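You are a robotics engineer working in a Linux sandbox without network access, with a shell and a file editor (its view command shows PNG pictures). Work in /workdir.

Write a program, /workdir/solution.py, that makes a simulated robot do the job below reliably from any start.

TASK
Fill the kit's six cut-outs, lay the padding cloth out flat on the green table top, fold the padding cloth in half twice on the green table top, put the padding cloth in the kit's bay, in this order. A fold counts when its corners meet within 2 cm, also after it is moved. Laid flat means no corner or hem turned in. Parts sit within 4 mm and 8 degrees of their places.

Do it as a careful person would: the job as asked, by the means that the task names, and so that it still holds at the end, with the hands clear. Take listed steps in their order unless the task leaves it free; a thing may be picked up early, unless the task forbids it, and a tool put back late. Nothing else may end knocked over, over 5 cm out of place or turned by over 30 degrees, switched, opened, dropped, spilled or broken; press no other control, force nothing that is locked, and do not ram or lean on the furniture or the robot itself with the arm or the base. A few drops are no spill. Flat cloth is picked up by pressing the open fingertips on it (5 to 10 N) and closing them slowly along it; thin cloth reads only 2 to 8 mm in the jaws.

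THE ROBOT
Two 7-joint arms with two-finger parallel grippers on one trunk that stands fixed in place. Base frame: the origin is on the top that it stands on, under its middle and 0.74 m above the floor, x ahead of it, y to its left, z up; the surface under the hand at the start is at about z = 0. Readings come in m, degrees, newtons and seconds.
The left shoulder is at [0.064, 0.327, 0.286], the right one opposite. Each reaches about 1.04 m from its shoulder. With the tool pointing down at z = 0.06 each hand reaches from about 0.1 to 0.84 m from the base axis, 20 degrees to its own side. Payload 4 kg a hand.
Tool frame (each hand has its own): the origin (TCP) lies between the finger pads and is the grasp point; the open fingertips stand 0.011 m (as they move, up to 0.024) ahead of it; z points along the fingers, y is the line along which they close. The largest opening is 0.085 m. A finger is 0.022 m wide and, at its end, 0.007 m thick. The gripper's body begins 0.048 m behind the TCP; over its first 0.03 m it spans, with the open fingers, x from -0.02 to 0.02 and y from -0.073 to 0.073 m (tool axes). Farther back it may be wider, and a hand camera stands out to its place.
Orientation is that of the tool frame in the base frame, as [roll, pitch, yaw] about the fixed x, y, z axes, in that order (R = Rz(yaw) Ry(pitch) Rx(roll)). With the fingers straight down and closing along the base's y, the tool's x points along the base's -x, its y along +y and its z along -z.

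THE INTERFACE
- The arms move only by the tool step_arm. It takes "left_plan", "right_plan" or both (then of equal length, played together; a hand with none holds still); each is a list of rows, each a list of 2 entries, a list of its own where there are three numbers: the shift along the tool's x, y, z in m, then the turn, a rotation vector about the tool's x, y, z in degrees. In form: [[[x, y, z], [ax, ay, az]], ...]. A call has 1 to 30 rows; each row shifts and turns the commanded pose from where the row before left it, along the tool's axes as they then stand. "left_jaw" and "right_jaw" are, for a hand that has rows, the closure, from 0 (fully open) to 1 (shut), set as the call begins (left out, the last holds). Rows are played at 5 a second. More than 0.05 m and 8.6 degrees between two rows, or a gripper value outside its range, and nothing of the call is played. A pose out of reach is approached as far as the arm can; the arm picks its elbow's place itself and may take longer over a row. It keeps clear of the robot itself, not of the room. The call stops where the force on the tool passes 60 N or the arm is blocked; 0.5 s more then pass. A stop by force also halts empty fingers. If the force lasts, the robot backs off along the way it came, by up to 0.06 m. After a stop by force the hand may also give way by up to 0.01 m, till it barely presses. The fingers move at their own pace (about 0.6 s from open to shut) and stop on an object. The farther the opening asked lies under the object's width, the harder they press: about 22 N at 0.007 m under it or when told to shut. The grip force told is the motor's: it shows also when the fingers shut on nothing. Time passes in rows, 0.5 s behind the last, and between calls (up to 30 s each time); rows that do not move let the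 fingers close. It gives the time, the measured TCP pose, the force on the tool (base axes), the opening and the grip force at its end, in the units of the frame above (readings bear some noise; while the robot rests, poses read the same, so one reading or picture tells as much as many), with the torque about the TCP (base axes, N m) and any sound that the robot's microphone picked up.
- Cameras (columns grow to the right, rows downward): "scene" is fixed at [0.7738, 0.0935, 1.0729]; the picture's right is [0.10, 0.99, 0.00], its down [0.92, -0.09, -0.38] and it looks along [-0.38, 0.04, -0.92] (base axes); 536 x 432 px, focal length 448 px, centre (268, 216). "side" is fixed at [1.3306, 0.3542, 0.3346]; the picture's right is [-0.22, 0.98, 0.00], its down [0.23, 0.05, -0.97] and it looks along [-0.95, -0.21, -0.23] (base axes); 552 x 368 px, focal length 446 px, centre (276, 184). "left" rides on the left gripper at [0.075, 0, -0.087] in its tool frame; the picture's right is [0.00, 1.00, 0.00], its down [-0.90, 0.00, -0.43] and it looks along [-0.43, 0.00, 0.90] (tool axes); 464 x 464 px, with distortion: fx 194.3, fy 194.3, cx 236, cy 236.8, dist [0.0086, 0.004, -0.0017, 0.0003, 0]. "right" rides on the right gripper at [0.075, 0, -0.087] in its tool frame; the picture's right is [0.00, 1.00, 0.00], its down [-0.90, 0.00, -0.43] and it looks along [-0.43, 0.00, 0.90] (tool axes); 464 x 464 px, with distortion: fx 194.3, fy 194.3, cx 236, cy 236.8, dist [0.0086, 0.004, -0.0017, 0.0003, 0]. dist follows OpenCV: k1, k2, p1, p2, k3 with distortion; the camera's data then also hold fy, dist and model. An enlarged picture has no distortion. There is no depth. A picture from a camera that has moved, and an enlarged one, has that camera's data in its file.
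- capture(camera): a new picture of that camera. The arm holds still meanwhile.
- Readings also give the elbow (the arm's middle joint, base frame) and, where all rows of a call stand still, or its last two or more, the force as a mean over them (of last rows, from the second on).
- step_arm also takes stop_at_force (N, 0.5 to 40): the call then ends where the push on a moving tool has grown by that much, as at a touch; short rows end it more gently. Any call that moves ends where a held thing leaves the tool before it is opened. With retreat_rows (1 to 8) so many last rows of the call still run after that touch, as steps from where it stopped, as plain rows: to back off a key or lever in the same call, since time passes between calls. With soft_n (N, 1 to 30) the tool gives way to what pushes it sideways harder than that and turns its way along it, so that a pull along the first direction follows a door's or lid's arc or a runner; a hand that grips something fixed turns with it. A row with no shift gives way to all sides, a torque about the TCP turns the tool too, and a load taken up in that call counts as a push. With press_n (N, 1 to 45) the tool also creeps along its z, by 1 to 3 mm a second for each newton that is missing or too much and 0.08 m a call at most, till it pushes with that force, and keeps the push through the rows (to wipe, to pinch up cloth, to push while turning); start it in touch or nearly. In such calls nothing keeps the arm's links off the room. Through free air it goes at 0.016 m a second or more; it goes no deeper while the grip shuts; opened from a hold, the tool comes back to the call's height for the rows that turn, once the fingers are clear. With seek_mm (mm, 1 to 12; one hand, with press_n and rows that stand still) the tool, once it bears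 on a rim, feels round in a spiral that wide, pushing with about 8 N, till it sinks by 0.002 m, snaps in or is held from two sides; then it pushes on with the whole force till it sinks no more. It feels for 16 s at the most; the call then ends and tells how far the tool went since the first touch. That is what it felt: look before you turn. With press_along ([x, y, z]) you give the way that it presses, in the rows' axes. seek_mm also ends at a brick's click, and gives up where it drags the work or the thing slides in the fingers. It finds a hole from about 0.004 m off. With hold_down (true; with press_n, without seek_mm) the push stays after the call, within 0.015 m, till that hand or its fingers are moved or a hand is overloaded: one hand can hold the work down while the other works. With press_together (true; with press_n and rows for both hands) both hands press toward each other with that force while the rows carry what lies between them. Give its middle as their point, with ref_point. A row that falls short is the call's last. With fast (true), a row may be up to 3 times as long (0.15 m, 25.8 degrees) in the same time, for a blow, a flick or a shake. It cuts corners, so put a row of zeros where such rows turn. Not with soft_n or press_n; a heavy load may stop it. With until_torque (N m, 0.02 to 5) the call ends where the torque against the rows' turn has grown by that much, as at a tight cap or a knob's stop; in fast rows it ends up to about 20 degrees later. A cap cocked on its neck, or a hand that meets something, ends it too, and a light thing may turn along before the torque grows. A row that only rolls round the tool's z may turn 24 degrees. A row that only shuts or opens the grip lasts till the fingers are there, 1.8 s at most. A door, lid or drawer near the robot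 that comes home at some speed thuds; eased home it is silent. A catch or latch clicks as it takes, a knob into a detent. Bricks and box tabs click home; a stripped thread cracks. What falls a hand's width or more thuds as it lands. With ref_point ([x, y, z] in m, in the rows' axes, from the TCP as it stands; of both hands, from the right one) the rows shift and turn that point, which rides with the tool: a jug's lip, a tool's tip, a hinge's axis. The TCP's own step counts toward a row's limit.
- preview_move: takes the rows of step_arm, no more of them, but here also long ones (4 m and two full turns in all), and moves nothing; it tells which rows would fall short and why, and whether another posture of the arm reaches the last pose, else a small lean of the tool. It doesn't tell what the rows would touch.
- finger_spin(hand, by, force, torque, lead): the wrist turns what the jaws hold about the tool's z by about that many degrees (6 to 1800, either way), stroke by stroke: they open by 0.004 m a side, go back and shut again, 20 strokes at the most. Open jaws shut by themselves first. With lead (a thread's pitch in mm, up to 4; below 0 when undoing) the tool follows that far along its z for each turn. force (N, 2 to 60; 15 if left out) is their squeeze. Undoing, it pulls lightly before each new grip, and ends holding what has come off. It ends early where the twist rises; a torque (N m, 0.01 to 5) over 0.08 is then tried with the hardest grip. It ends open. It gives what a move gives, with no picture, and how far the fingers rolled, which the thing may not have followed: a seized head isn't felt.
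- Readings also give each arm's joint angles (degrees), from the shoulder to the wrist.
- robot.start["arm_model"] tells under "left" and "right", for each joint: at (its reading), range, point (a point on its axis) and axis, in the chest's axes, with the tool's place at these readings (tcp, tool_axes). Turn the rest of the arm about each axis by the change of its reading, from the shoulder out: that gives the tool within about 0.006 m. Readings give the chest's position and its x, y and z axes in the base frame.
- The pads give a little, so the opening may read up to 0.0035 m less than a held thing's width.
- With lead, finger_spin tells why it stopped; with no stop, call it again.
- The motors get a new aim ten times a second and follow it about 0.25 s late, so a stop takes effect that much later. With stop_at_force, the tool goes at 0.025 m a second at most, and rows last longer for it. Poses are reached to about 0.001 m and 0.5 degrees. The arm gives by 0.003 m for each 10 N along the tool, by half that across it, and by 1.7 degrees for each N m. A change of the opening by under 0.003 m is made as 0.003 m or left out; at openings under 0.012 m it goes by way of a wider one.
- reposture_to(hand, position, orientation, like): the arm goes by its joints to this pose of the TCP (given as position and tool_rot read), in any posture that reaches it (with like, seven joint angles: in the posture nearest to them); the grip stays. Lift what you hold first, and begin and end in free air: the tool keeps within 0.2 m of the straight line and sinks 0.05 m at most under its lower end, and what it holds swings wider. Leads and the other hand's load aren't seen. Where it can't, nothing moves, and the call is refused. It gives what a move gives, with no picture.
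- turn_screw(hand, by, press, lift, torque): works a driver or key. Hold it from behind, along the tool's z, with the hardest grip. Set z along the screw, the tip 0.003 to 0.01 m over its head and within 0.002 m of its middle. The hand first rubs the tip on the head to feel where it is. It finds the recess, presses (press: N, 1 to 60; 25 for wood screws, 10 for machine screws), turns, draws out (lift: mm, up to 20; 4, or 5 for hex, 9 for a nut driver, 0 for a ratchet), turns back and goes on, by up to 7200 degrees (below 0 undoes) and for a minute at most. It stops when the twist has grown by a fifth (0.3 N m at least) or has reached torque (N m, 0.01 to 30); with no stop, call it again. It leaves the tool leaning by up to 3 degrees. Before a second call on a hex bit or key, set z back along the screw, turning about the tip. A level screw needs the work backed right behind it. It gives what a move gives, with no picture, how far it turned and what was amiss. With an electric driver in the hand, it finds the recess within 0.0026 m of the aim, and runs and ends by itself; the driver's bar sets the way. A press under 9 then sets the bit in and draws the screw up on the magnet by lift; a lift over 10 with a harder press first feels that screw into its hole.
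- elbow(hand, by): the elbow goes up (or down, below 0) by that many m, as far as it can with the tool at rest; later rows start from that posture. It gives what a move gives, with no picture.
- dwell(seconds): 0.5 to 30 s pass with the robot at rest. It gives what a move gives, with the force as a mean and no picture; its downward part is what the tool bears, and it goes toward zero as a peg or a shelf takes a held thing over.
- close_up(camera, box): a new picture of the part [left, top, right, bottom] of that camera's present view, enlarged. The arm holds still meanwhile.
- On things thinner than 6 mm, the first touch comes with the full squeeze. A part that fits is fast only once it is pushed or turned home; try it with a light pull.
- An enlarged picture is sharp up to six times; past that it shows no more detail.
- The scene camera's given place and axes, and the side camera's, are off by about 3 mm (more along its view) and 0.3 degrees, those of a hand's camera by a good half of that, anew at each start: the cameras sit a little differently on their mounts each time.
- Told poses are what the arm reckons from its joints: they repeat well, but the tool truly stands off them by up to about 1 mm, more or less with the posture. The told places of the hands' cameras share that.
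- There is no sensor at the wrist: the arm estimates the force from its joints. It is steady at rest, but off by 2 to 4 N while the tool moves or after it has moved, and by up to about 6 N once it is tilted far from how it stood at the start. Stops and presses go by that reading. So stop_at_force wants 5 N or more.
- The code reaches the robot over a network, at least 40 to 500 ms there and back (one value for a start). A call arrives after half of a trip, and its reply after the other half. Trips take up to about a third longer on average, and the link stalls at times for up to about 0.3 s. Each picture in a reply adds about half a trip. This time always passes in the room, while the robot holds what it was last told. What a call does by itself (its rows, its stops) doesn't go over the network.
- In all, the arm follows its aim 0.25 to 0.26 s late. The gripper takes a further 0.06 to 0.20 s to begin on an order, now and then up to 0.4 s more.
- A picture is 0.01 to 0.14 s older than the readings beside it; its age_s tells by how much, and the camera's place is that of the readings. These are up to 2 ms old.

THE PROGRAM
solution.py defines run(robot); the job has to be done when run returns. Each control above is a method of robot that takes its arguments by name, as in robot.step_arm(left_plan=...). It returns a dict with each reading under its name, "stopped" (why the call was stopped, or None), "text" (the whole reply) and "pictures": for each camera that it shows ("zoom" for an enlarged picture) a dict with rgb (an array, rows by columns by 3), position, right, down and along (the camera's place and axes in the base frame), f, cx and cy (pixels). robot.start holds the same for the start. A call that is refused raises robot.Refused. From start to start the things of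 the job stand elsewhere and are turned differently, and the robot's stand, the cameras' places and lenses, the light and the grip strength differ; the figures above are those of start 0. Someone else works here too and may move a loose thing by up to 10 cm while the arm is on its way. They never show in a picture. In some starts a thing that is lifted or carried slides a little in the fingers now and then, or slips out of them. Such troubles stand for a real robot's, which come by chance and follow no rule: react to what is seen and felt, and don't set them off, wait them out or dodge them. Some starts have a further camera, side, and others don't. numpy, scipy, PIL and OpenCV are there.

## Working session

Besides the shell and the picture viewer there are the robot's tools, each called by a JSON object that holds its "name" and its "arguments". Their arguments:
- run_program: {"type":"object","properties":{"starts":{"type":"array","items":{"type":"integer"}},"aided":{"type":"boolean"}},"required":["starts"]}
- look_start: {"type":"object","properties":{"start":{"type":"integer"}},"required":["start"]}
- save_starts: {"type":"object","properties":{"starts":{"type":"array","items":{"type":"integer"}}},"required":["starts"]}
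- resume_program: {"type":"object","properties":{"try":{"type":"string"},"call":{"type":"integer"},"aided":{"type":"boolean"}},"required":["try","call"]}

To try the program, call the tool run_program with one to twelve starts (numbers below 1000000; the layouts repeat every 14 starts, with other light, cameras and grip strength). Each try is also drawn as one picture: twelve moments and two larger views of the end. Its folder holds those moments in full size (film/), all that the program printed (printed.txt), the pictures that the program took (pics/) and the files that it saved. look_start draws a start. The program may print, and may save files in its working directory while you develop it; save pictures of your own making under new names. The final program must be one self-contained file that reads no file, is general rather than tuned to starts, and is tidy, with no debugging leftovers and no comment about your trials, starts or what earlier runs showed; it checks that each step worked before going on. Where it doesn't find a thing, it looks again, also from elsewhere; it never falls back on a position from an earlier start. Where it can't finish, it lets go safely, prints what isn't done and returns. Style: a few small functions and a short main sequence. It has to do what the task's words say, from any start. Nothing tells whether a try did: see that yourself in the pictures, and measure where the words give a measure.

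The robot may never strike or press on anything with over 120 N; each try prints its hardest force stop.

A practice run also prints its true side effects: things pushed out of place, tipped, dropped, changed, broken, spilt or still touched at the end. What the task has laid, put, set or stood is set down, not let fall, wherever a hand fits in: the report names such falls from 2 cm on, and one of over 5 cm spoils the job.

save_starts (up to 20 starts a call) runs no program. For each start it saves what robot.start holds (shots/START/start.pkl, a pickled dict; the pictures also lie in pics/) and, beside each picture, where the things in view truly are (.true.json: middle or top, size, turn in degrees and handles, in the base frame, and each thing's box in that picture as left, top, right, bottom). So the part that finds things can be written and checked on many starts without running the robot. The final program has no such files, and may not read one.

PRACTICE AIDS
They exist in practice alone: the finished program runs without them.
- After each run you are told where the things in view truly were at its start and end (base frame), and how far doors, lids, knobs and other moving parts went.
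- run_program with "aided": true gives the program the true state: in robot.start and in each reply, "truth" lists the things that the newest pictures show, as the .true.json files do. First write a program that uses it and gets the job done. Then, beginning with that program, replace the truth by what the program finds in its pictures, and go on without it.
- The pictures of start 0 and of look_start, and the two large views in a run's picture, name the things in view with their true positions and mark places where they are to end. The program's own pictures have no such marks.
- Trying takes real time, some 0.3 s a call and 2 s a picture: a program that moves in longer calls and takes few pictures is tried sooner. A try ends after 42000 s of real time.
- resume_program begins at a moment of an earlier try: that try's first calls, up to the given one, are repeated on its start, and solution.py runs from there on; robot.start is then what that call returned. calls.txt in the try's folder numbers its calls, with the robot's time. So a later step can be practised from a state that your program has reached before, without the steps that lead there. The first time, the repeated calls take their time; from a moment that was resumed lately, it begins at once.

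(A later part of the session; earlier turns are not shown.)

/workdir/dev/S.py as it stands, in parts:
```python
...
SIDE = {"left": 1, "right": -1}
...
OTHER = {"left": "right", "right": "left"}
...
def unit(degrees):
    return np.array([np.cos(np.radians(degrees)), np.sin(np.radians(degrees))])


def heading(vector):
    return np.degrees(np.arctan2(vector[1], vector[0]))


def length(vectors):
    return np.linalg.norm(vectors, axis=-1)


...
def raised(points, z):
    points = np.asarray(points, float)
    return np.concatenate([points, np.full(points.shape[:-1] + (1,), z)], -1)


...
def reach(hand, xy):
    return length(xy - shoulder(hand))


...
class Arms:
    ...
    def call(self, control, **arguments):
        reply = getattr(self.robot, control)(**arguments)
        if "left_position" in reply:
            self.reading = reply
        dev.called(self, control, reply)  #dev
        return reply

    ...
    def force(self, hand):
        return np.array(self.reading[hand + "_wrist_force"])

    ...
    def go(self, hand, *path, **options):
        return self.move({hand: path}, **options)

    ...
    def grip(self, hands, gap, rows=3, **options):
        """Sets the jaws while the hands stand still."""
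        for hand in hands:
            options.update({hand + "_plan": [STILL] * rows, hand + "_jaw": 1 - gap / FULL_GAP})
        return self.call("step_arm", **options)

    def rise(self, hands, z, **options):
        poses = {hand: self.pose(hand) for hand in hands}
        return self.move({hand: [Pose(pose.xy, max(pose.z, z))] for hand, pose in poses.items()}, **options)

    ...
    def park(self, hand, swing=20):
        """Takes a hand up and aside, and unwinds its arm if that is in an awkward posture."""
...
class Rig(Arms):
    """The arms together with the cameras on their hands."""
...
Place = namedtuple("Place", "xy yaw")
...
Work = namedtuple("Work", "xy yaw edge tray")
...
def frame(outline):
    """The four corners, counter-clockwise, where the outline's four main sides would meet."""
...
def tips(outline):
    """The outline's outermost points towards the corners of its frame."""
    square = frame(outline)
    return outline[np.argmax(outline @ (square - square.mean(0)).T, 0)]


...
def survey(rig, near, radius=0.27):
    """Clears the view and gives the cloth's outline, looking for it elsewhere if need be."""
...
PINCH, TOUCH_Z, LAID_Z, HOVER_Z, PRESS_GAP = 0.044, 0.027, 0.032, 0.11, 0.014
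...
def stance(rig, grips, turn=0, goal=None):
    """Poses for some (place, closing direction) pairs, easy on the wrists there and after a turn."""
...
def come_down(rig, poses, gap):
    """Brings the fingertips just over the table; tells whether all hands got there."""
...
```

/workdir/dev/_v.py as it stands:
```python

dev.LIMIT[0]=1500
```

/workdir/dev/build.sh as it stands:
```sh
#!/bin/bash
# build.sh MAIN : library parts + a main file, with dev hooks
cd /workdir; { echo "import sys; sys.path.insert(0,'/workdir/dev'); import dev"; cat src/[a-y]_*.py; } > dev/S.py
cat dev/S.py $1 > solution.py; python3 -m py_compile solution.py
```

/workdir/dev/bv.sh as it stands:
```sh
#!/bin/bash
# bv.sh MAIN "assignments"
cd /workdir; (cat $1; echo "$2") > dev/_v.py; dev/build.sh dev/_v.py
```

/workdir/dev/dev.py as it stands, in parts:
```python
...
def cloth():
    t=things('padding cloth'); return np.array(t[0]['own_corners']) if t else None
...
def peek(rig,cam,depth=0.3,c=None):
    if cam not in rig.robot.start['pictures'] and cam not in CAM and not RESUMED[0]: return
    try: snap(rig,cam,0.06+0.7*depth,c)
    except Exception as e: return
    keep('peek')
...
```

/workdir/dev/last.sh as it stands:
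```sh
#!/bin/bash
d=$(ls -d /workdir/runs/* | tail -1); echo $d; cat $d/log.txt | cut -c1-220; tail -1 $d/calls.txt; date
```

View /workdir/dev/m1.png

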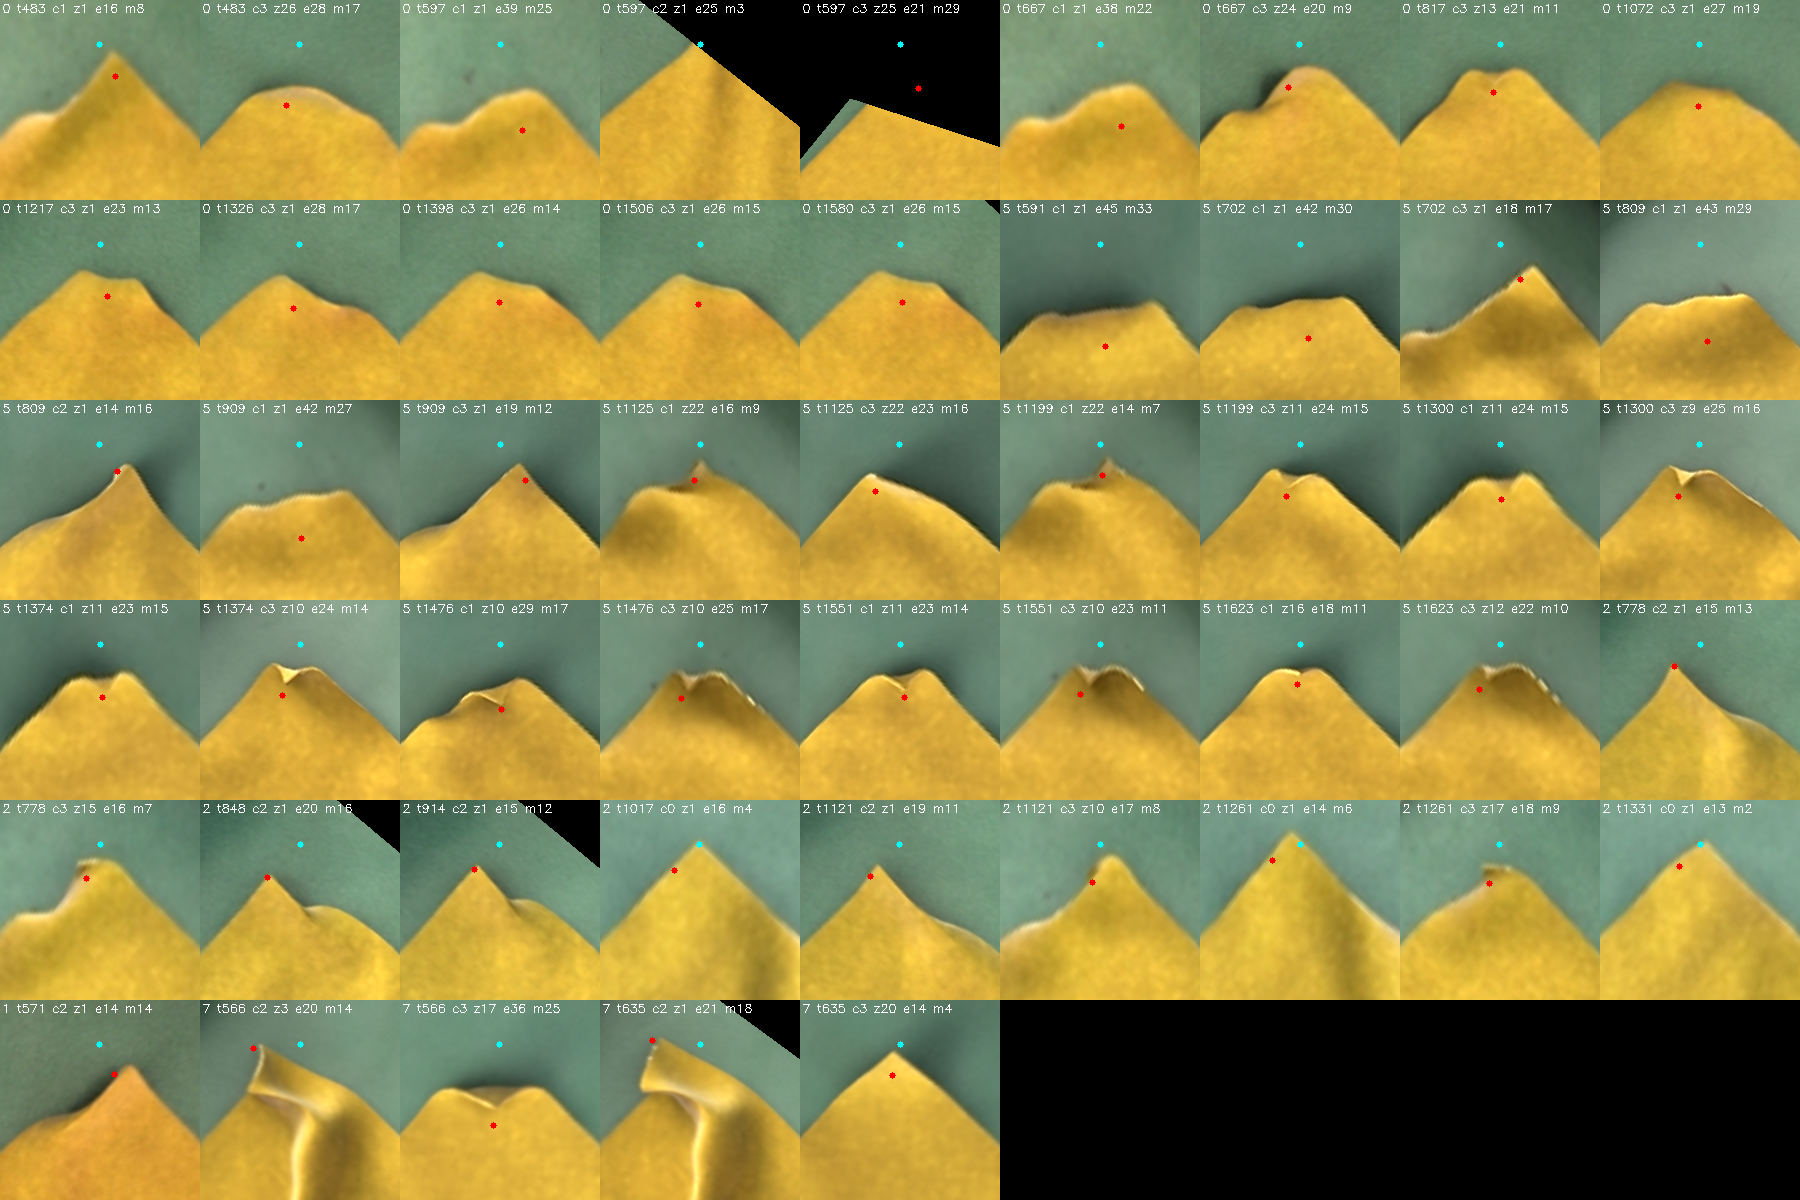

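```bash
cd /workdir && for s in 0 5 7; do grep -E "SURVEY" runs/086_start$s/log.txt | head -4 | cut -c1-140; done; awk '$2>=480 && $2<=486' runs/086_start0/calls.txt; awk '$2>=588 && $2<=594' runs/086_start5/calls.txt;  awk '$2>=563 && $2<=569' runs/086_start7/calls.txt
cat > dev/x26.py <<'E'

def state(rig,tag):
    o=survey(rig,WORK.xy); F=frame(o); T=tips(o); C=dev.cloth(); idx=[length(F-c[:2]).argmin() for c in C]
    dev.cl(tag); dev.log('   e',[round(1000*length(F[i]-c[:2])) for i,c in zip(idx,C)],'m',[round(1000*length(F[i]-T[i])) for i in idx],'z',[round(1000*c[2]) for c in C])
    return F[idx]
def iron(rig,tip,centre,secs,z=0.0285,start=0.07,end=0.012):
    out=unit(heading(tip-centre)); hand=min(SIDE,key=lambda h:abs(reach(h,tip)-0.45)); rig.park(OTHER[hand])
    pose=stance(rig,{hand:(tip-start*out,heading(out))})[hand]._replace(z=z)
    come_down(rig,{hand:pose},PRESS_GAP)
    rig.go(hand,pose._replace(xy=tip-end*out),step=0.008); dev.cl('brushed'); dev.peek(rig,'side',0.0,raised(tip-0.02*out,0.01))
    rig.grip([hand],PRESS_GAP,rows=4,press_n=4); dev.cl('pressed')
    if secs: rig.call('dwell',seconds=secs)
    rig.rise([hand],0.07,step=0.012); dev.cl('up'); dev.peek(rig,'side',0.0,raised(tip-0.02*out,0.01))
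tray=Place(np.array([0.594,0.311]),45); edge=Place(np.array([0.4843,-0.1228]),135); WORK=Work(np.array([0.3461,0.079]),45,edge,tray)
def run(robot):
    rig=Rig(robot); dev.RESUMED[0]=True; dev.YAW[0]=45
    F=state(rig,'start')
    for k,secs in SEQ:
        dev.log('IRON',k,secs); iron(rig,F[k],F.mean(0),secs); F=state(rig,'after')
E
dev/bv.sh dev/x26.py "SEQ=[(3,0),(3,30),(1,0),(1,30)]"
```

```text
  316   # SURVEY area 0.20 (-51 -294 7) (49 -293 2) (119 -280 1) (35 -167 2) open 0.21 top 0.056 sides [100 71 141 154] diag [170 127]
  413   # SURVEY area 0.55 (311 -42 30) (359 -324 1) (48 -348 1) (272 -287 2) open 0.55 top 0.032 sides [287 312 232 249] diag [404 95]
  483   # SURVEY area 0.97 (148 -23 8) (453 -52 1) (466 -330 3) (174 -324 26) open 0.94 top 0.026 sides [306 278 293 302] diag [442 390]
  667   # SURVEY area 0.98 (146 -39 5) (443 -62 1) (457 -343 1) (160 -331 24) open 0.96 top 0.024 sides [297 281 299 293] diag [435 391]
  386   # SURVEY area 0.22 (-109 -243 5) (-17 -246 2) (61 -222 1) (-21 -110 1) open 0.23 top 0.062 sides [92 81 139 159] diag [171 136]
  519   # SURVEY area 0.53 (51 -308 10) (359 -275 3) (375 2 6) (356 -311 1) open 0.54 top 0.017 sides [309 278 314 306] diag [449 36]
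  591   # SURVEY area 0.95 (146 -344 1) (202 -59 1) (479 -66 6) (452 -353 1) open 0.95 top 0.016 sides [290 277 288 306] diag [434 385]
  702   # SURVEY area 0.96 (459 -343 1) (180 -296 1) (174 -16 7) (472 -54 1) open 0.95 top 0.016 sides [282 281 301 290] diag [434 380]
  402   # SURVEY area 0.22 (-8 -288 9) (78 -262 1) (154 -215 1) (34 -120 2) open 0.23 top 0.061 sides [91 89 153 174] diag [179 148]
  491   # SURVEY area 0.43 (321 -55 49) (350 -282 2) (54 -315 11) (312 -247 2) open 0.43 top 0.049 sides [234 298 267 198] diag [375 52]
  566   # SURVEY area 0.95 (151 -25 1) (450 -54 21) (458 -332 3) (174 -314 17) open 0.93 top 0.021 sides [302 279 285 291] diag [435 379]
240 483.3 s step_arm
241 483.7 s close_up
242 485.1 s step_arm
295 591.3 s step_arm
296 591.7 s close_up
297 593.0 s step_arm
327 566.1 s step_arm
328 566.3 s close_up
329 567.3 s step_arm
```

{"name": "resume_program", "arguments": {"try": "086_start0", "call": 241, "aided": true}}

```text
start 0: the program ran to its end; ended at 675 s after 71 calls; force stops 0; side effects: none; picture: runs/087_start0/film.png
truly, at the start (base frame, m): lashing coil middle [0.396, -0.081, 0.013], turned -134.0 degrees; small cam buckle middle [0.424, 0.202, 0.01], turned -72.0 degrees; edge guard middle [0.487, 0.149, 0.018], turned -156.0 degrees; lashing coil middle [0.497, -0.009, 0.013], turned 40.0 degrees; small cam buckle middle [0.368, 0.095, 0.01], turned 47.0 degrees; edge guard middle [0.283, 0.094, 0.018], turned -145.0 degrees; padding cloth middle [0.198, -0.143, 0.019], its own corners [[0.172, -0.244, 0.007], [0.242, -0.173, 0.002], [0.282, -0.114, 0.001], [0.143, -0.093, 0.002]], 21% lying open; green table top top [0.276, 0.163, 0.0], turned 45.0 degrees; kit's bay top [0.54,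 0.365, 0.004], turned 45.0 degrees; leaflet middle [0.362, 0.521, 0.133], turned 42.0 degrees; kit tray middle [0.594, 0.311, 0.012], turned 45.0 degrees
truly, at the end (base frame, m): lashing coil middle [0.599, 0.214, 0.029], turned -134.0 degrees; small cam buckle middle [0.65, 0.264, 0.026], turned 45.0 degrees; edge guard middle [0.746, 0.265, 0.034], turned 45.0 degrees; lashing coil middle [0.647, 0.166, 0.029], turned 25.0 degrees; small cam buckle middle [0.698, 0.217, 0.026], turned 45.0 degrees; edge guard middle [0.698, 0.313, 0.034], turned 45.0 degrees; padding cloth middle [0.343, 0.035, 0.002], its own corners [[0.121, 0.035, 0.008], [0.34, 0.253, 0.001], [0.566, 0.041, 0.001], [0.351, -0.167, 0.024]], 99% lying open; green table top top [0.276, 0.163, 0.0], turned 45.0 degrees; kit's bay top [0.54, 0.365, 0.004], turned 45.0 degrees
```

```bash
cd /workdir && dev/last.sh; python3 dev/vw.py 7 260 cloth,peek $(basename $(ls -d runs/* | tail -1))
```

```text
/workdir/runs/087_start0
  495   # start (148 -23 8) (453 -52 1) (466 -330 3) (174 -324 26) open 0.94 top 0.026 sides [306 278 293 302] diag [442 390]
  495    e [9 18 9 27] m [6 8 8 18] z [8 1 3 26]
  495 IRON 3 0
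  506   # brushed (132 -41 9) (441 -47 1) (450 -352 1) (146 -351 23) open 1 top 0.023 sides [309 305 305 310] diag [445 424]
  509   # pressed (132 -41 9) (441 -47 1) (450 -352 1) (141 -351 17) open 1 top 0.017 sides [309 305 309 311] diag [445 427]
  511   # up (128 -45 8) (436 -50 1) (445 -356 1) (146 -349 24) open 0.98 top 0.024 sides [308 306 301 306] diag [445 418]
  525   # after (128 -45 8) (436 -50 1) (445 -356 1) (147 -349 24) open 0.98 top 0.024 sides [308 306 299 306] diag [445 417]
  525    e [8 5 2 20] m [4 6 2 9] z [8 1 1 24]
  525 IRON 3 30
  535   # brushed (110 -61 9) (420 -65 1) (429 -371 1) (123 -372 21) open 0.99 top 0.021 sides [310 306 307 312] diag [445 428]
  538   # pressed (110 -61 9) (419 -66 1) (429 -371 1) (120 -372 16) open 0.99 top 0.016 sides [309 306 309 311] diag [445 428]
  570   # up (110 -61 8) (419 -66 1) (429 -371 1) (130 -366 24) open 0.99 top 0.024 sides [309 306 300 307] diag [445 418]
  587   # after (110 -61 8) (419 -66 1) (429 -371 1) (130 -366 24) open 0.99 top 0.024 sides [309 306 300 307] diag [445 418]
  587    e [6 6 2 19] m [5 7 3 10] z [8 1 1 24]
  587 IRON 1 0
  597   # brushed (110 -61 8) (420 -61 1) (429 -371 1) (130 -366 24) open 0.99 top 0.024 sides [310 311 300 307] diag [445 422]
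  600   # pressed (110 -61 8) (420 -61 1) (429 -371 1) (130 -366 24) open 0.99 top 0.024 sides [310 311 300 307] diag [445 422]
  601   # up (110 -61 8) (419 -62 1) (429 -371 1) (130 -366 24) open 0.99 top 0.024 sides [309 310 300 307] diag [445 421]
  615   # after (110 -61 8) (419 -62 1) (429 -371 1) (130 -366 24) open 0.99 top 0.024 sides [309 310 300 307] diag [445 421]
  615    e [6 4 2 19] m [4 4 2 10] z [8 1 1 24]
  615 IRON 1 30
  625   # brushed (110 -61 8) (419 -62 1) (429 -371 1) (130 -366 24) open 0.99 top 0.024 sides [309 310 300 307] diag [445 421]
  628   # pressed (110 -61 8) (419 -62 1) (429 -371 1) (130 -366 24) open 0.99 top 0.024 sides [309 310 300 307] diag [445 421]
  660   # up (110 -61 8) (419 -62 1) (429 -371 1) (130 -366 24) open 0.99 top 0.024 sides [309 310 300 307] diag [445 421]
  674   # after (110 -61 8) (419 -62 1) (429 -371 1) (130 -366 24) open 0.99 top 0.024 sides [309 310 300 307] diag [445 421]
  674    e [7 4 2 19] m [4 4 3 10] z [8 1 1 24]
312 674.6 s close_up
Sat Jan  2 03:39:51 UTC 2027
```

View /workdir/dev/m1.png

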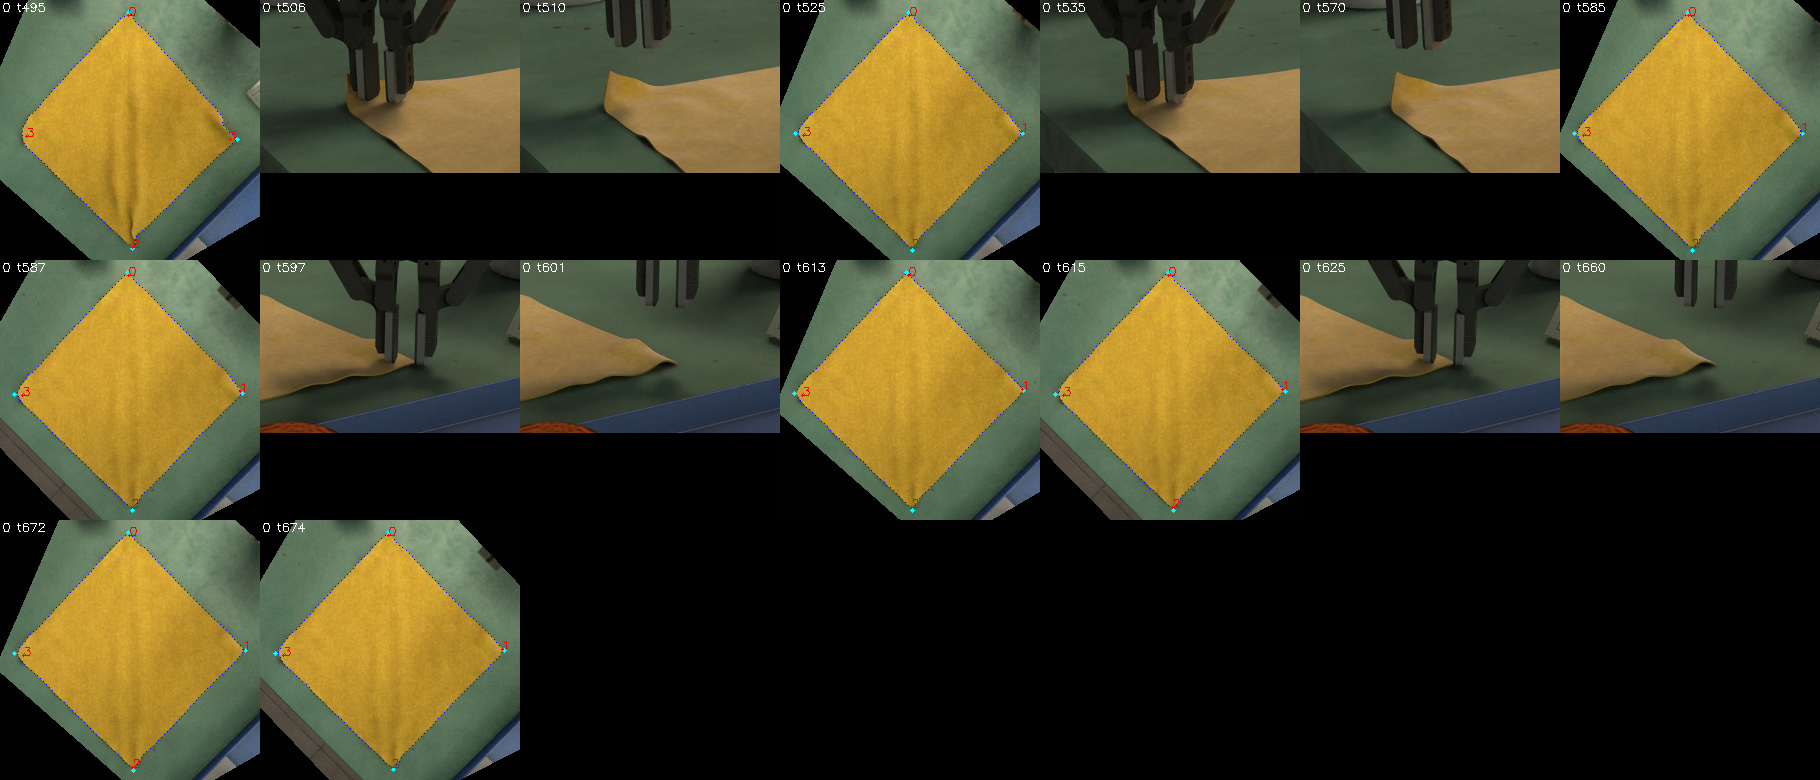

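```bash
cd /workdir && cat > dev/x27.py <<'E'

def state(rig,tag):
    o=survey(rig,WORK.xy); F=frame(o); T=tips(o); C=dev.cloth(); idx=[length(F-c[:2]).argmin() for c in C]
    dev.cl(tag); dev.log('   e',[round(1000*length(F[i]-c[:2])) for i,c in zip(idx,C)],'m',[round(1000*length(F[i]-T[i])) for i in idx],'z',[round(1000*c[2]) for c in C])
    return F[idx]
def iron(rig,tip,centre,secs,pin=0.062,last=0.05,force=6):
    out=unit(heading(tip-centre)); hand=min(SIDE,key=lambda h:abs(reach(h,tip)-0.45)); rig.park(OTHER[hand])
    pose=stance(rig,{hand:(tip-(pin-0.006)*out,heading(out))})[hand]
    come_down(rig,{hand:pose},0.012); rig.grip([hand],0.012,rows=4,press_n=force); G=[]
    for gap in np.linspace(0.012,last,6)[1:]:
        rig.go(hand,rig.pose(hand)._replace(xy=tip-(pin-gap/2)*out),settle=1,gap=gap,press_n=force); G.append((round(rig.gap(hand)*1000),round(rig.pose(hand).z*1000,1),round(rig.force(hand)[2])))
    dev.log(G); dev.cl('ironed'); dev.peek(rig,'side',0.0,raised(tip-0.02*out,0.01))
    if secs: rig.call('dwell',seconds=secs)
    rig.rise([hand],0.07,step=0.012); dev.cl('up'); dev.peek(rig,'side',0.0,raised(tip-0.02*out,0.01))
tray=Place(np.array([0.594,0.311]),45); edge=Place(np.array([0.4843,-0.1228]),135); WORK=Work(np.array([0.3461,0.079]),45,edge,tray)
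def run(robot):
    rig=Rig(robot); dev.RESUMED[0]=True; dev.YAW[0]=45
    F=state(rig,'start')
    for k,*a in SEQ:
        dev.log('IRON',k,a); iron(rig,F[k],F.mean(0),*a); F=state(rig,'after')
E
dev/bv.sh dev/x27.py "SEQ=[(3,0),(3,30),(1,0)]"
```

```text
(no output)
```

{"name": "resume_program", "arguments": {"try": "086_start0", "call": 241, "aided": true}}

```text
start 0: the program ran to its end; ended at 629 s after 64 calls; force stops 0; side effects: none; picture: runs/088_start0/film.png
truly, at the start (base frame, m): lashing coil middle [0.396, -0.081, 0.013], turned -134.0 degrees; small cam buckle middle [0.424, 0.202, 0.01], turned -72.0 degrees; edge guard middle [0.487, 0.149, 0.018], turned -156.0 degrees; lashing coil middle [0.497, -0.009, 0.013], turned 40.0 degrees; small cam buckle middle [0.368, 0.095, 0.01], turned 47.0 degrees; edge guard middle [0.283, 0.094, 0.018], turned -145.0 degrees; padding cloth middle [0.198, -0.143, 0.019], its own corners [[0.172, -0.244, 0.007], [0.242, -0.173, 0.002], [0.282, -0.114, 0.001], [0.143, -0.093, 0.002]], 21% lying open; green table top top [0.276, 0.163, 0.0], turned 45.0 degrees; kit's bay top [0.54, 0.365, 0.004], turned 45.0 degrees; leaflet middle [0.362, 0.521, 0.133], turned 42.0 degrees; kit tray middle [0.594, 0.311, 0.012], turned 45.0 degrees
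truly, at the end (base frame, m): lashing coil middle [0.599, 0.214, 0.029], turned -134.0 degrees; small cam buckle middle [0.65, 0.264, 0.026], turned 45.0 degrees; edge guard middle [0.746, 0.265, 0.034], turned 45.0 degrees; lashing coil middle [0.647, 0.166, 0.029], turned 25.0 degrees; small cam buckle middle [0.698, 0.217, 0.026], turned 45.0 degrees; edge guard middle [0.698, 0.313, 0.034], turned 45.0 degrees; padding cloth middle [0.345, 0.063, 0.002], its own corners [[0.124, 0.065, 0.01], [0.345, 0.283, 0.001], [0.567, 0.064, 0.001], [0.35, -0.142, 0.025]], 100% lying open; green table top top [0.276, 0.163, 0.0], turned 45.0 degrees; kit's bay top [0.54, 0.365, 0.004], turned 45.0 degrees
```

```bash
cd /workdir && dev/last.sh; python3 dev/vw.py 7 260 cloth,peek $(basename $(ls -d runs/* | tail -1))
```

```text
/workdir/runs/088_start0
  495   # start (148 -23 8) (453 -52 1) (466 -330 3) (174 -324 26) open 0.94 top 0.026 sides [306 278 293 302] diag [442 390]
  495    e [9 19 9 27] m [6 9 8 18] z [8 1 3 26]
  495 IRON 3 [0]
  512 [[20 25.4 8] [27 25.3 6] [35 24.6 6] [43 23.8 5] [50 22.8 4]]
  512   # ironed (135 -39 9) (445 -46 2) (449 -353 1) (146 -348 21) open 0.98 top 0.021 sides [310 307 304 309] diag [444 425]
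  516   # up (135 -39 9) (444 -47 1) (448 -354 1) (151 -344 25) open 0.98 top 0.025 sides [309 307 298 306] diag [444 418]
  530   # after (135 -39 9) (444 -47 1) (448 -354 1) (151 -344 25) open 0.98 top 0.025 sides [309 307 298 306] diag [444 418]
  530    e [7 6 1 20] m [3 8 3 10] z [9 1 1 25]
  530 IRON 3 [30]
  547 [[20 25.7 5] [27 25.3 5] [35 24.5 7] [42 23.9 3] [51 22.4 5]]
  547   # ironed (123 -51 9) (432 -57 1) (436 -366 1) (128 -361 18) open 1 top 0.018 sides [309 308 309 311] diag [444 430]
  580   # up (118 -54 9) (427 -62 1) (431 -371 1) (132 -361 24) open 0.98 top 0.024 sides [309 308 301 307] diag [445 421]
  597   # after (118 -54 9) (427 -62 1) (431 -371 1) (132 -360 24) open 0.98 top 0.024 sides [309 308 300 306] diag [445 420]
  597    e [6 6 1 18] m [5 8 2 9] z [9 1 1 24]
  597 IRON 1 [0]
  613 [[20 25.7 6] [27 25.1 5] [36 24.6 4] [43 23.8 4] [50 22.5 4]]
  613   # ironed (134 -42 10) (445 -42 1) (446 -356 1) (147 -348 25) open 1 top 0.025 sides [311 314 300 307] diag [443 428]
  615   # up (134 -42 10) (444 -44 1) (446 -356 1) (147 -348 25) open 1 top 0.025 sides [311 312 300 307] diag [443 426]
  628   # after (134 -42 10) (444 -44 1) (446 -356 1) (147 -348 25) open 1 top 0.025 sides [311 312 300 307] diag [443 426]
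  628    e [7 4 2 19] m [4 4 3 9] z [10 1 1 25]
305 628.5 s close_up
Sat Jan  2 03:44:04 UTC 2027
```

View /workdir/dev/m1.png

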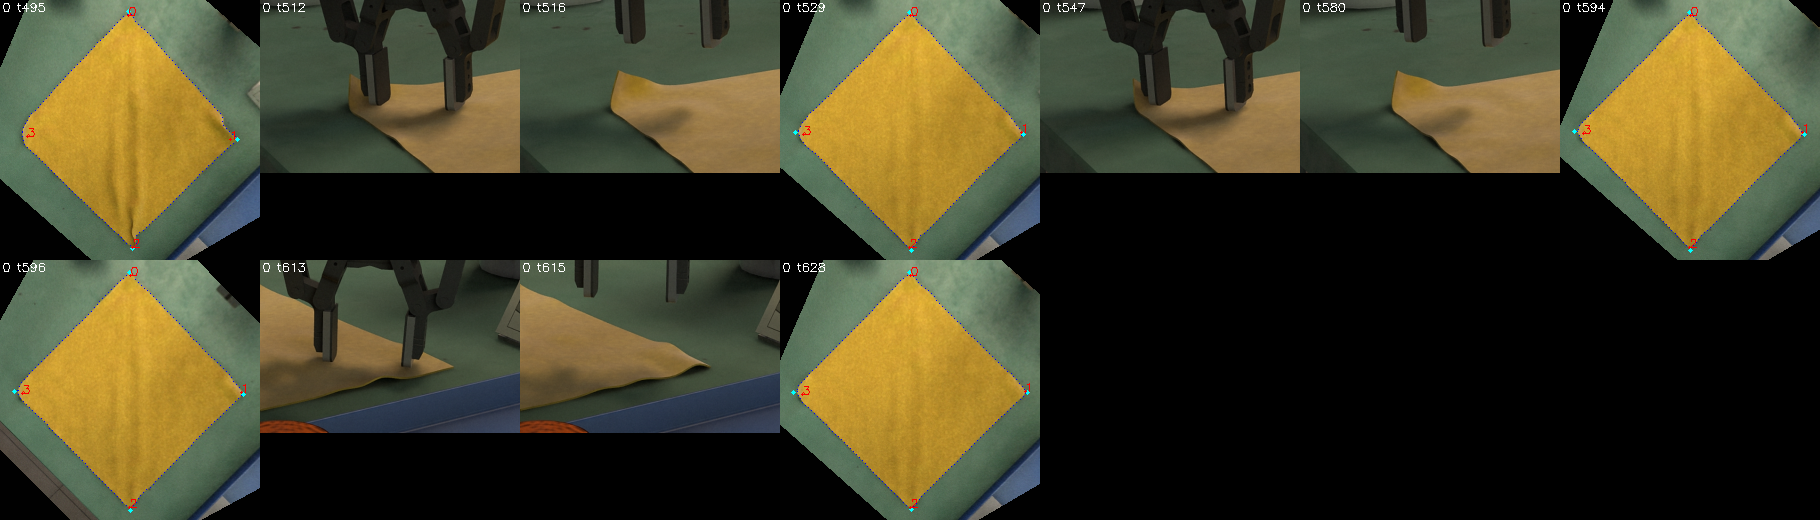

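```bash
cd /workdir && wc -l src/*.py && cat src/g_spread.py
```

```text
  213 src/a_core.py
  167 src/b_eyes.py
  188 src/c_kit.py
  208 src/d_fill.py
  138 src/e_shape.py
  131 src/f_hands.py
  190 src/g_spread.py
   99 src/h_fold.py
   53 src/i_main.py
 1387 total


# ---------------------------------------------------------------- laying the cloth out flat

def tip_pose(hand, corner, over=False):
    """The pose that pinches a corner; drawn out from there, the cloth turns over or it doesn't."""
    xy = corner.tip + 0.03 * inward(corner)
    return Pose(xy, TOUCH_Z, fitting_yaw(hand, xy, heading(inward(corner)) + 180 * (not over)))


def take_up(rig, work, outline, misses):
    """Pinches a point of the heaped cloth that sticks out; gives the hand that has it, or None."""
    options = []
    for corner, hand, over in itertools.product(corners(outline), SIDE, (True, False)):
        pose = tip_pose(hand, corner, over)
        room = min(length(pose.xy), *(reach(each, pose.xy) for each in SIDE), 0.12 + clearance(work.tray, pose.xy))
        cost = abs(corner.angle - 85) / 40 - 25 * length(corner.tip - outline.mean(0)) + 30 * max(0.17 - room, 0)
        cost += 3 * abs(reach(hand, pose.xy) - 0.45) + strain(hand, pose.xy, pose.yaw) / 2 - 2 * over
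        cost += 3 * sum(length(pose.xy - miss) < 0.03 for miss in misses)
        if 0.24 < reach(hand, pose.xy) < 0.72:
            options.append((cost, hand, pose))
    if not options:
        raise Failed("the cloth lies where no hand gets at it")
    _, hand, pose = min(options, key=lambda option: option[0])
    rig.park(OTHER[hand])
    dev.log("take", hand, pose.xy, pose.yaw, dev.which(pose.xy))  #dev
    if pinch(rig, {hand: pose}):
        return hand
    misses.append(pose.xy)
    return None


def draw_out(rig, work, hand):
    """Hangs the cloth from one hand and draws it along the table; gives the corner that trails."""
    lane, yaw = np.array([0, SIDE[hand]]), 180 - 90 * SIDE[hand]
    centre = work.xy * (0.96, 0.6)
    rig.go(hand, Pose(rig.pose(hand).xy, 0.14), step=0.025)
    if not holding(rig, [hand]):
        return None
    rig.travel(hand, Pose(centre, 0.42, yaw), Pose(centre - 0.265 * lane, 0.44, yaw), step=0.035, settle=5)
    dev.log("  gap", rig.gap(hand)); dev.cl("hang"); dev.peek(rig, "side")  #dev
    if holding(rig, [hand]):
        course = (-0.26, 0.415), (0.005, 0.29), (0.245, 0.06), (0.26, 0.045)
        rig.go(hand, *[Pose(centre + along * lane, z) for along, z in course], step=0.03)
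    dev.cl("drawn")  #dev
    if not holding(rig, [hand]):
        return None
    outline = view_cloth(rig, OTHER[hand], centre - 0.05 * lane, 0.2, SIDE[hand] * 45)
    found = [] if outline is None else corners(outline)
    return max(found, key=lambda corner: length(corner.tip - rig.pose(hand).xy), default=None)


def tauten(rig, longest):
    """Lifts the cloth between the hands and draws it straight, with a little slack; tells whether both still have it."""
    rig.move(apart(rig, min(hand_span(rig) - 0.02, longest), 0.1), step=0.02, settle=1)
    if holding(rig, SIDE) and hand_span(rig) < longest - 0.01 and not rig.move(apart(rig, longest, 0.1), step=0.004, stop_at_force=7):
        rig.move(apart(rig, hand_span(rig) - 0.008, 0.1))
    dev.log("  span", hand_span(rig))  #dev
    return holding(rig, SIDE)


def unfurl(rig, work, outline, misses):
    """Lays the cloth down hanging from a corner and a far hem, which leaves a whole hem free."""
    hand = take_up(rig, work, outline, misses)
    for enough in (0.35, 0.32, 0.29):
        corner = hand and draw_out(rig, work, hand)
        if not corner:
            return
        other, held = OTHER[hand], rig.pose(hand).xy
        dev.log("trailing", corner.tip, corner.angle, length(corner.tip - held), dev.which(corner.tip), [wrap(heading(w) - heading(held - corner.tip)) for w in (corner.behind, corner.ahead)])  #dev
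        if length(corner.tip - held) > enough:
            xy = corner.tip + 0.062 * min(corner.behind, corner.ahead, key=lambda way: way[0])
            xy += 0.02 * unit(heading(held - xy))
            if pinch(rig, stance(rig, {other: (xy, heading(held - xy) + 90)})) and tauten(rig, 0.33):
                line = rig.pose("left").xy - rig.pose("right").xy
                lay(rig, wrap(90 - heading(line)), Place(np.array([work.xy[0] - 0.08, 0.02]), 180), Glide(0.3, 0.26, 0.08))
            return
        let_go(rig, work)
        rig.park(hand)
        hand = other if pinch(rig, {other: tip_pose(other, corner)}) else None


def free_hem(outline, facing):
    """How unlike a whole hem the likeliest edge is, and its two corners; one that faces a way is preferred."""
    options = []
    for first, second in itertools.permutations(corners(outline), 2):
        chord = second.tip - first.tip
        between = np.roll(outline, -first.index, 0)[:(second.index - first.index) % len(outline)]
        if 0.24 < length(chord) < 0.33 and len(between) * SPACING < 0.42:
            bends = [abs(wrap(heading(way) - heading(chord))) for way in (first.ahead, -second.behind)]
            cost = (abs(first.angle - 90) + abs(second.angle - 90) + sum(bends) / 2) / 40
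            cost += abs(length(chord) - 0.305) / 0.03 + abs(cross(between - first.tip, chord)).max() / 0.025
            cost += (1 - unit(heading(chord) - 90) @ facing) / 2
            options.append((cost, first, second))
    return min(options, key=lambda option: option[0], default=(np.inf, None, None))


def lay_open(rig, work, first, second):
    """Takes the cloth up by the two corners of a hem and lays it down open; gives the way its far hem faces."""
    grips = share_out(*[(corner.tip + 0.017 * (corner.ahead + corner.behind), heading(along))
                        for corner, along in ((first, first.ahead), (second, second.behind))])
    facing = heading(second.tip - first.tip) - 90
    turn = wrap(work.yaw + 90 - heading(grips["left"][0] - grips["right"][0]))
    way = work.yaw + 180 * (abs(wrap(facing + turn - work.yaw)) > 90)
    dev.log("hem", first.tip, second.tip, first.angle, second.angle, dev.which(first.tip), dev.which(second.tip), "way", way, "turn", turn)  #dev
    end = Place(work.xy + (CLOTH / 2 - 0.017) * unit(way), way)
    if (pinch(rig, stance(rig, grips, turn, work.xy), 0.042) and tauten(rig, CLOTH - 0.045)
            and lay(rig, turn, end, Glide(0.305, 0.245, 0.12))):
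        rig.grip(SIDE, 0, rows=4, press_n=4)
        wider = {hand: [Pose(rig.pose(hand).xy + 0.026 * SIDE[hand] * unit(work.yaw + 90), rig.pose(hand).z)] for hand in SIDE}
        rig.move(wider, step=0.01, gap=0.052, press_n=4)
        rig.rise(SIDE, HOVER_Z, step=0.02)
    return -unit(way)


def brush_corner(rig, tip, centre):
    """Holds the cloth down with one hand while the other brushes a curled corner outward."""
    out = unit(heading(tip - centre))
    start, anchor = tip - 0.065 * out, centre - 0.06 * out
    poses = stance(rig, share_out((start, heading(out)), (anchor, heading(out))))
    hand = min(SIDE, key=lambda each: length(poses[each].xy - start))
    poses[hand] = poses[hand]._replace(z=TOUCH_Z + 0.002)
    if come_down(rig, poses, PRESS_GAP):
        rig.grip([OTHER[hand]], PRESS_GAP, rows=4, press_n=4, hold_down=True)
        rig.go(hand, Pose(tip + 0.012 * out, poses[hand].z), step=0.008)
    dev.cl("brushed")  #dev
    rig.rise([hand], HOVER_Z, step=0.02)
    rig.rise(SIDE, HOVER_Z, step=0.02)


def stretch_hem(rig, first, second):
    """Presses on the two ends of a hem and draws them apart."""
    along = heading(second - first)
    inset = turned([(0.017, 0.015), (-0.017, 0.015)], along)
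    poses = stance(rig, share_out((first + inset[0], along), (second + inset[1], along)))
    by = max(CLOTH - length(second - first), 0) + 0.012
    if come_down(rig, poses, PRESS_GAP):
        rig.grip(SIDE, PRESS_GAP, rows=4, press_n=4)
        rig.move({hand: [Pose(pose.xy + by / 2 * unit(heading(pose.xy - poses[OTHER[hand]].xy)), rig.pose(hand).z)]
                  for hand, pose in poses.items()}, step=0.004, settle=1, press_n=4)
    rig.rise(SIDE, 0.06, step=0.012)
    dev.cl("stretched %.0f" % (by * 1000))  #dev


def smooth(rig, work, outline):
    """Takes curls and bumps out of the open cloth; gives its outline and whether it then lies flat."""
    stretched, brushed = {}, []
    while area(outline) > 0.84 * CLOTH ** 2:
        square, ends = (facing_first(points, work.yaw) for points in (frame(outline), tips(outline)))
        missing, hems = length(square - ends), sides(ends)
        dev.log("frame", np.round(sides(square) * 1000), np.round(length(square[:2] - square[2:]) * 1000), "hems", np.round(hems * 1000), "missing", np.round(missing * 1000))  #dev
        slack = [i for i in np.argsort(hems) if stretched.get(i, 0) + 0.004 < hems[i] < CLOTH - 0.006]
        worst = missing.argmax()
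        if missing[worst] > 0.018:
            if missing[worst] > 0.07 or worst in brushed:
                break
            brushed.append(worst)
            brush_corner(rig, square[worst], square.mean(0))
        elif slack and all(hems[i] > CLOTH - 0.02 or i in slack for i in stretched):
            stretched[slack[0]] = hems[slack[0]]
            stretch_hem(rig, ends[slack[0]], ends[(slack[0] + 1) % 4])
        else:
            return outline, hems.min() > CLOTH - 0.012 and missing[worst] < 0.011
        outline = survey(rig, middle(outline))
        dev.cl("survey area %.2f" % (area(outline) / CLOTH ** 2))  #dev
    return outline, False


def spread(rig, work):
    """Opens the cloth out flat and square on the table; gives its corners."""
    misses, facing, shares = [], unit(0) / 2, [0]
    for _ in range(20):
        dev.budget(rig, Failed)  #dev
        outline = survey(rig, work.xy)
        dev.cl("SURVEY area %.2f" % (area(outline) / CLOTH ** 2))  #dev
        outline, flat = smooth(rig, work, outline)
        if flat:
            dev.cl("FLAT calls %d" % dev.N[0])  #dev
            return frame(outline)
        share = area(outline) / CLOTH ** 2
        cost, first, second = free_hem(outline, facing)
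        dev.log("hem cost", cost)  #dev
        if cost < 3.5 and len(shares) < 5 and share > np.clip(shares[-1] + 0.05, 0.38, 0.75):
            facing = lay_open(rig, work, first, second)
            shares.append(share)
        else:
            unfurl(rig, work, outline, misses)
            facing, shares = unit(0) / 2, [0]
        let_go(rig, work)
    raise Failed("the cloth could not be laid out flat")
```

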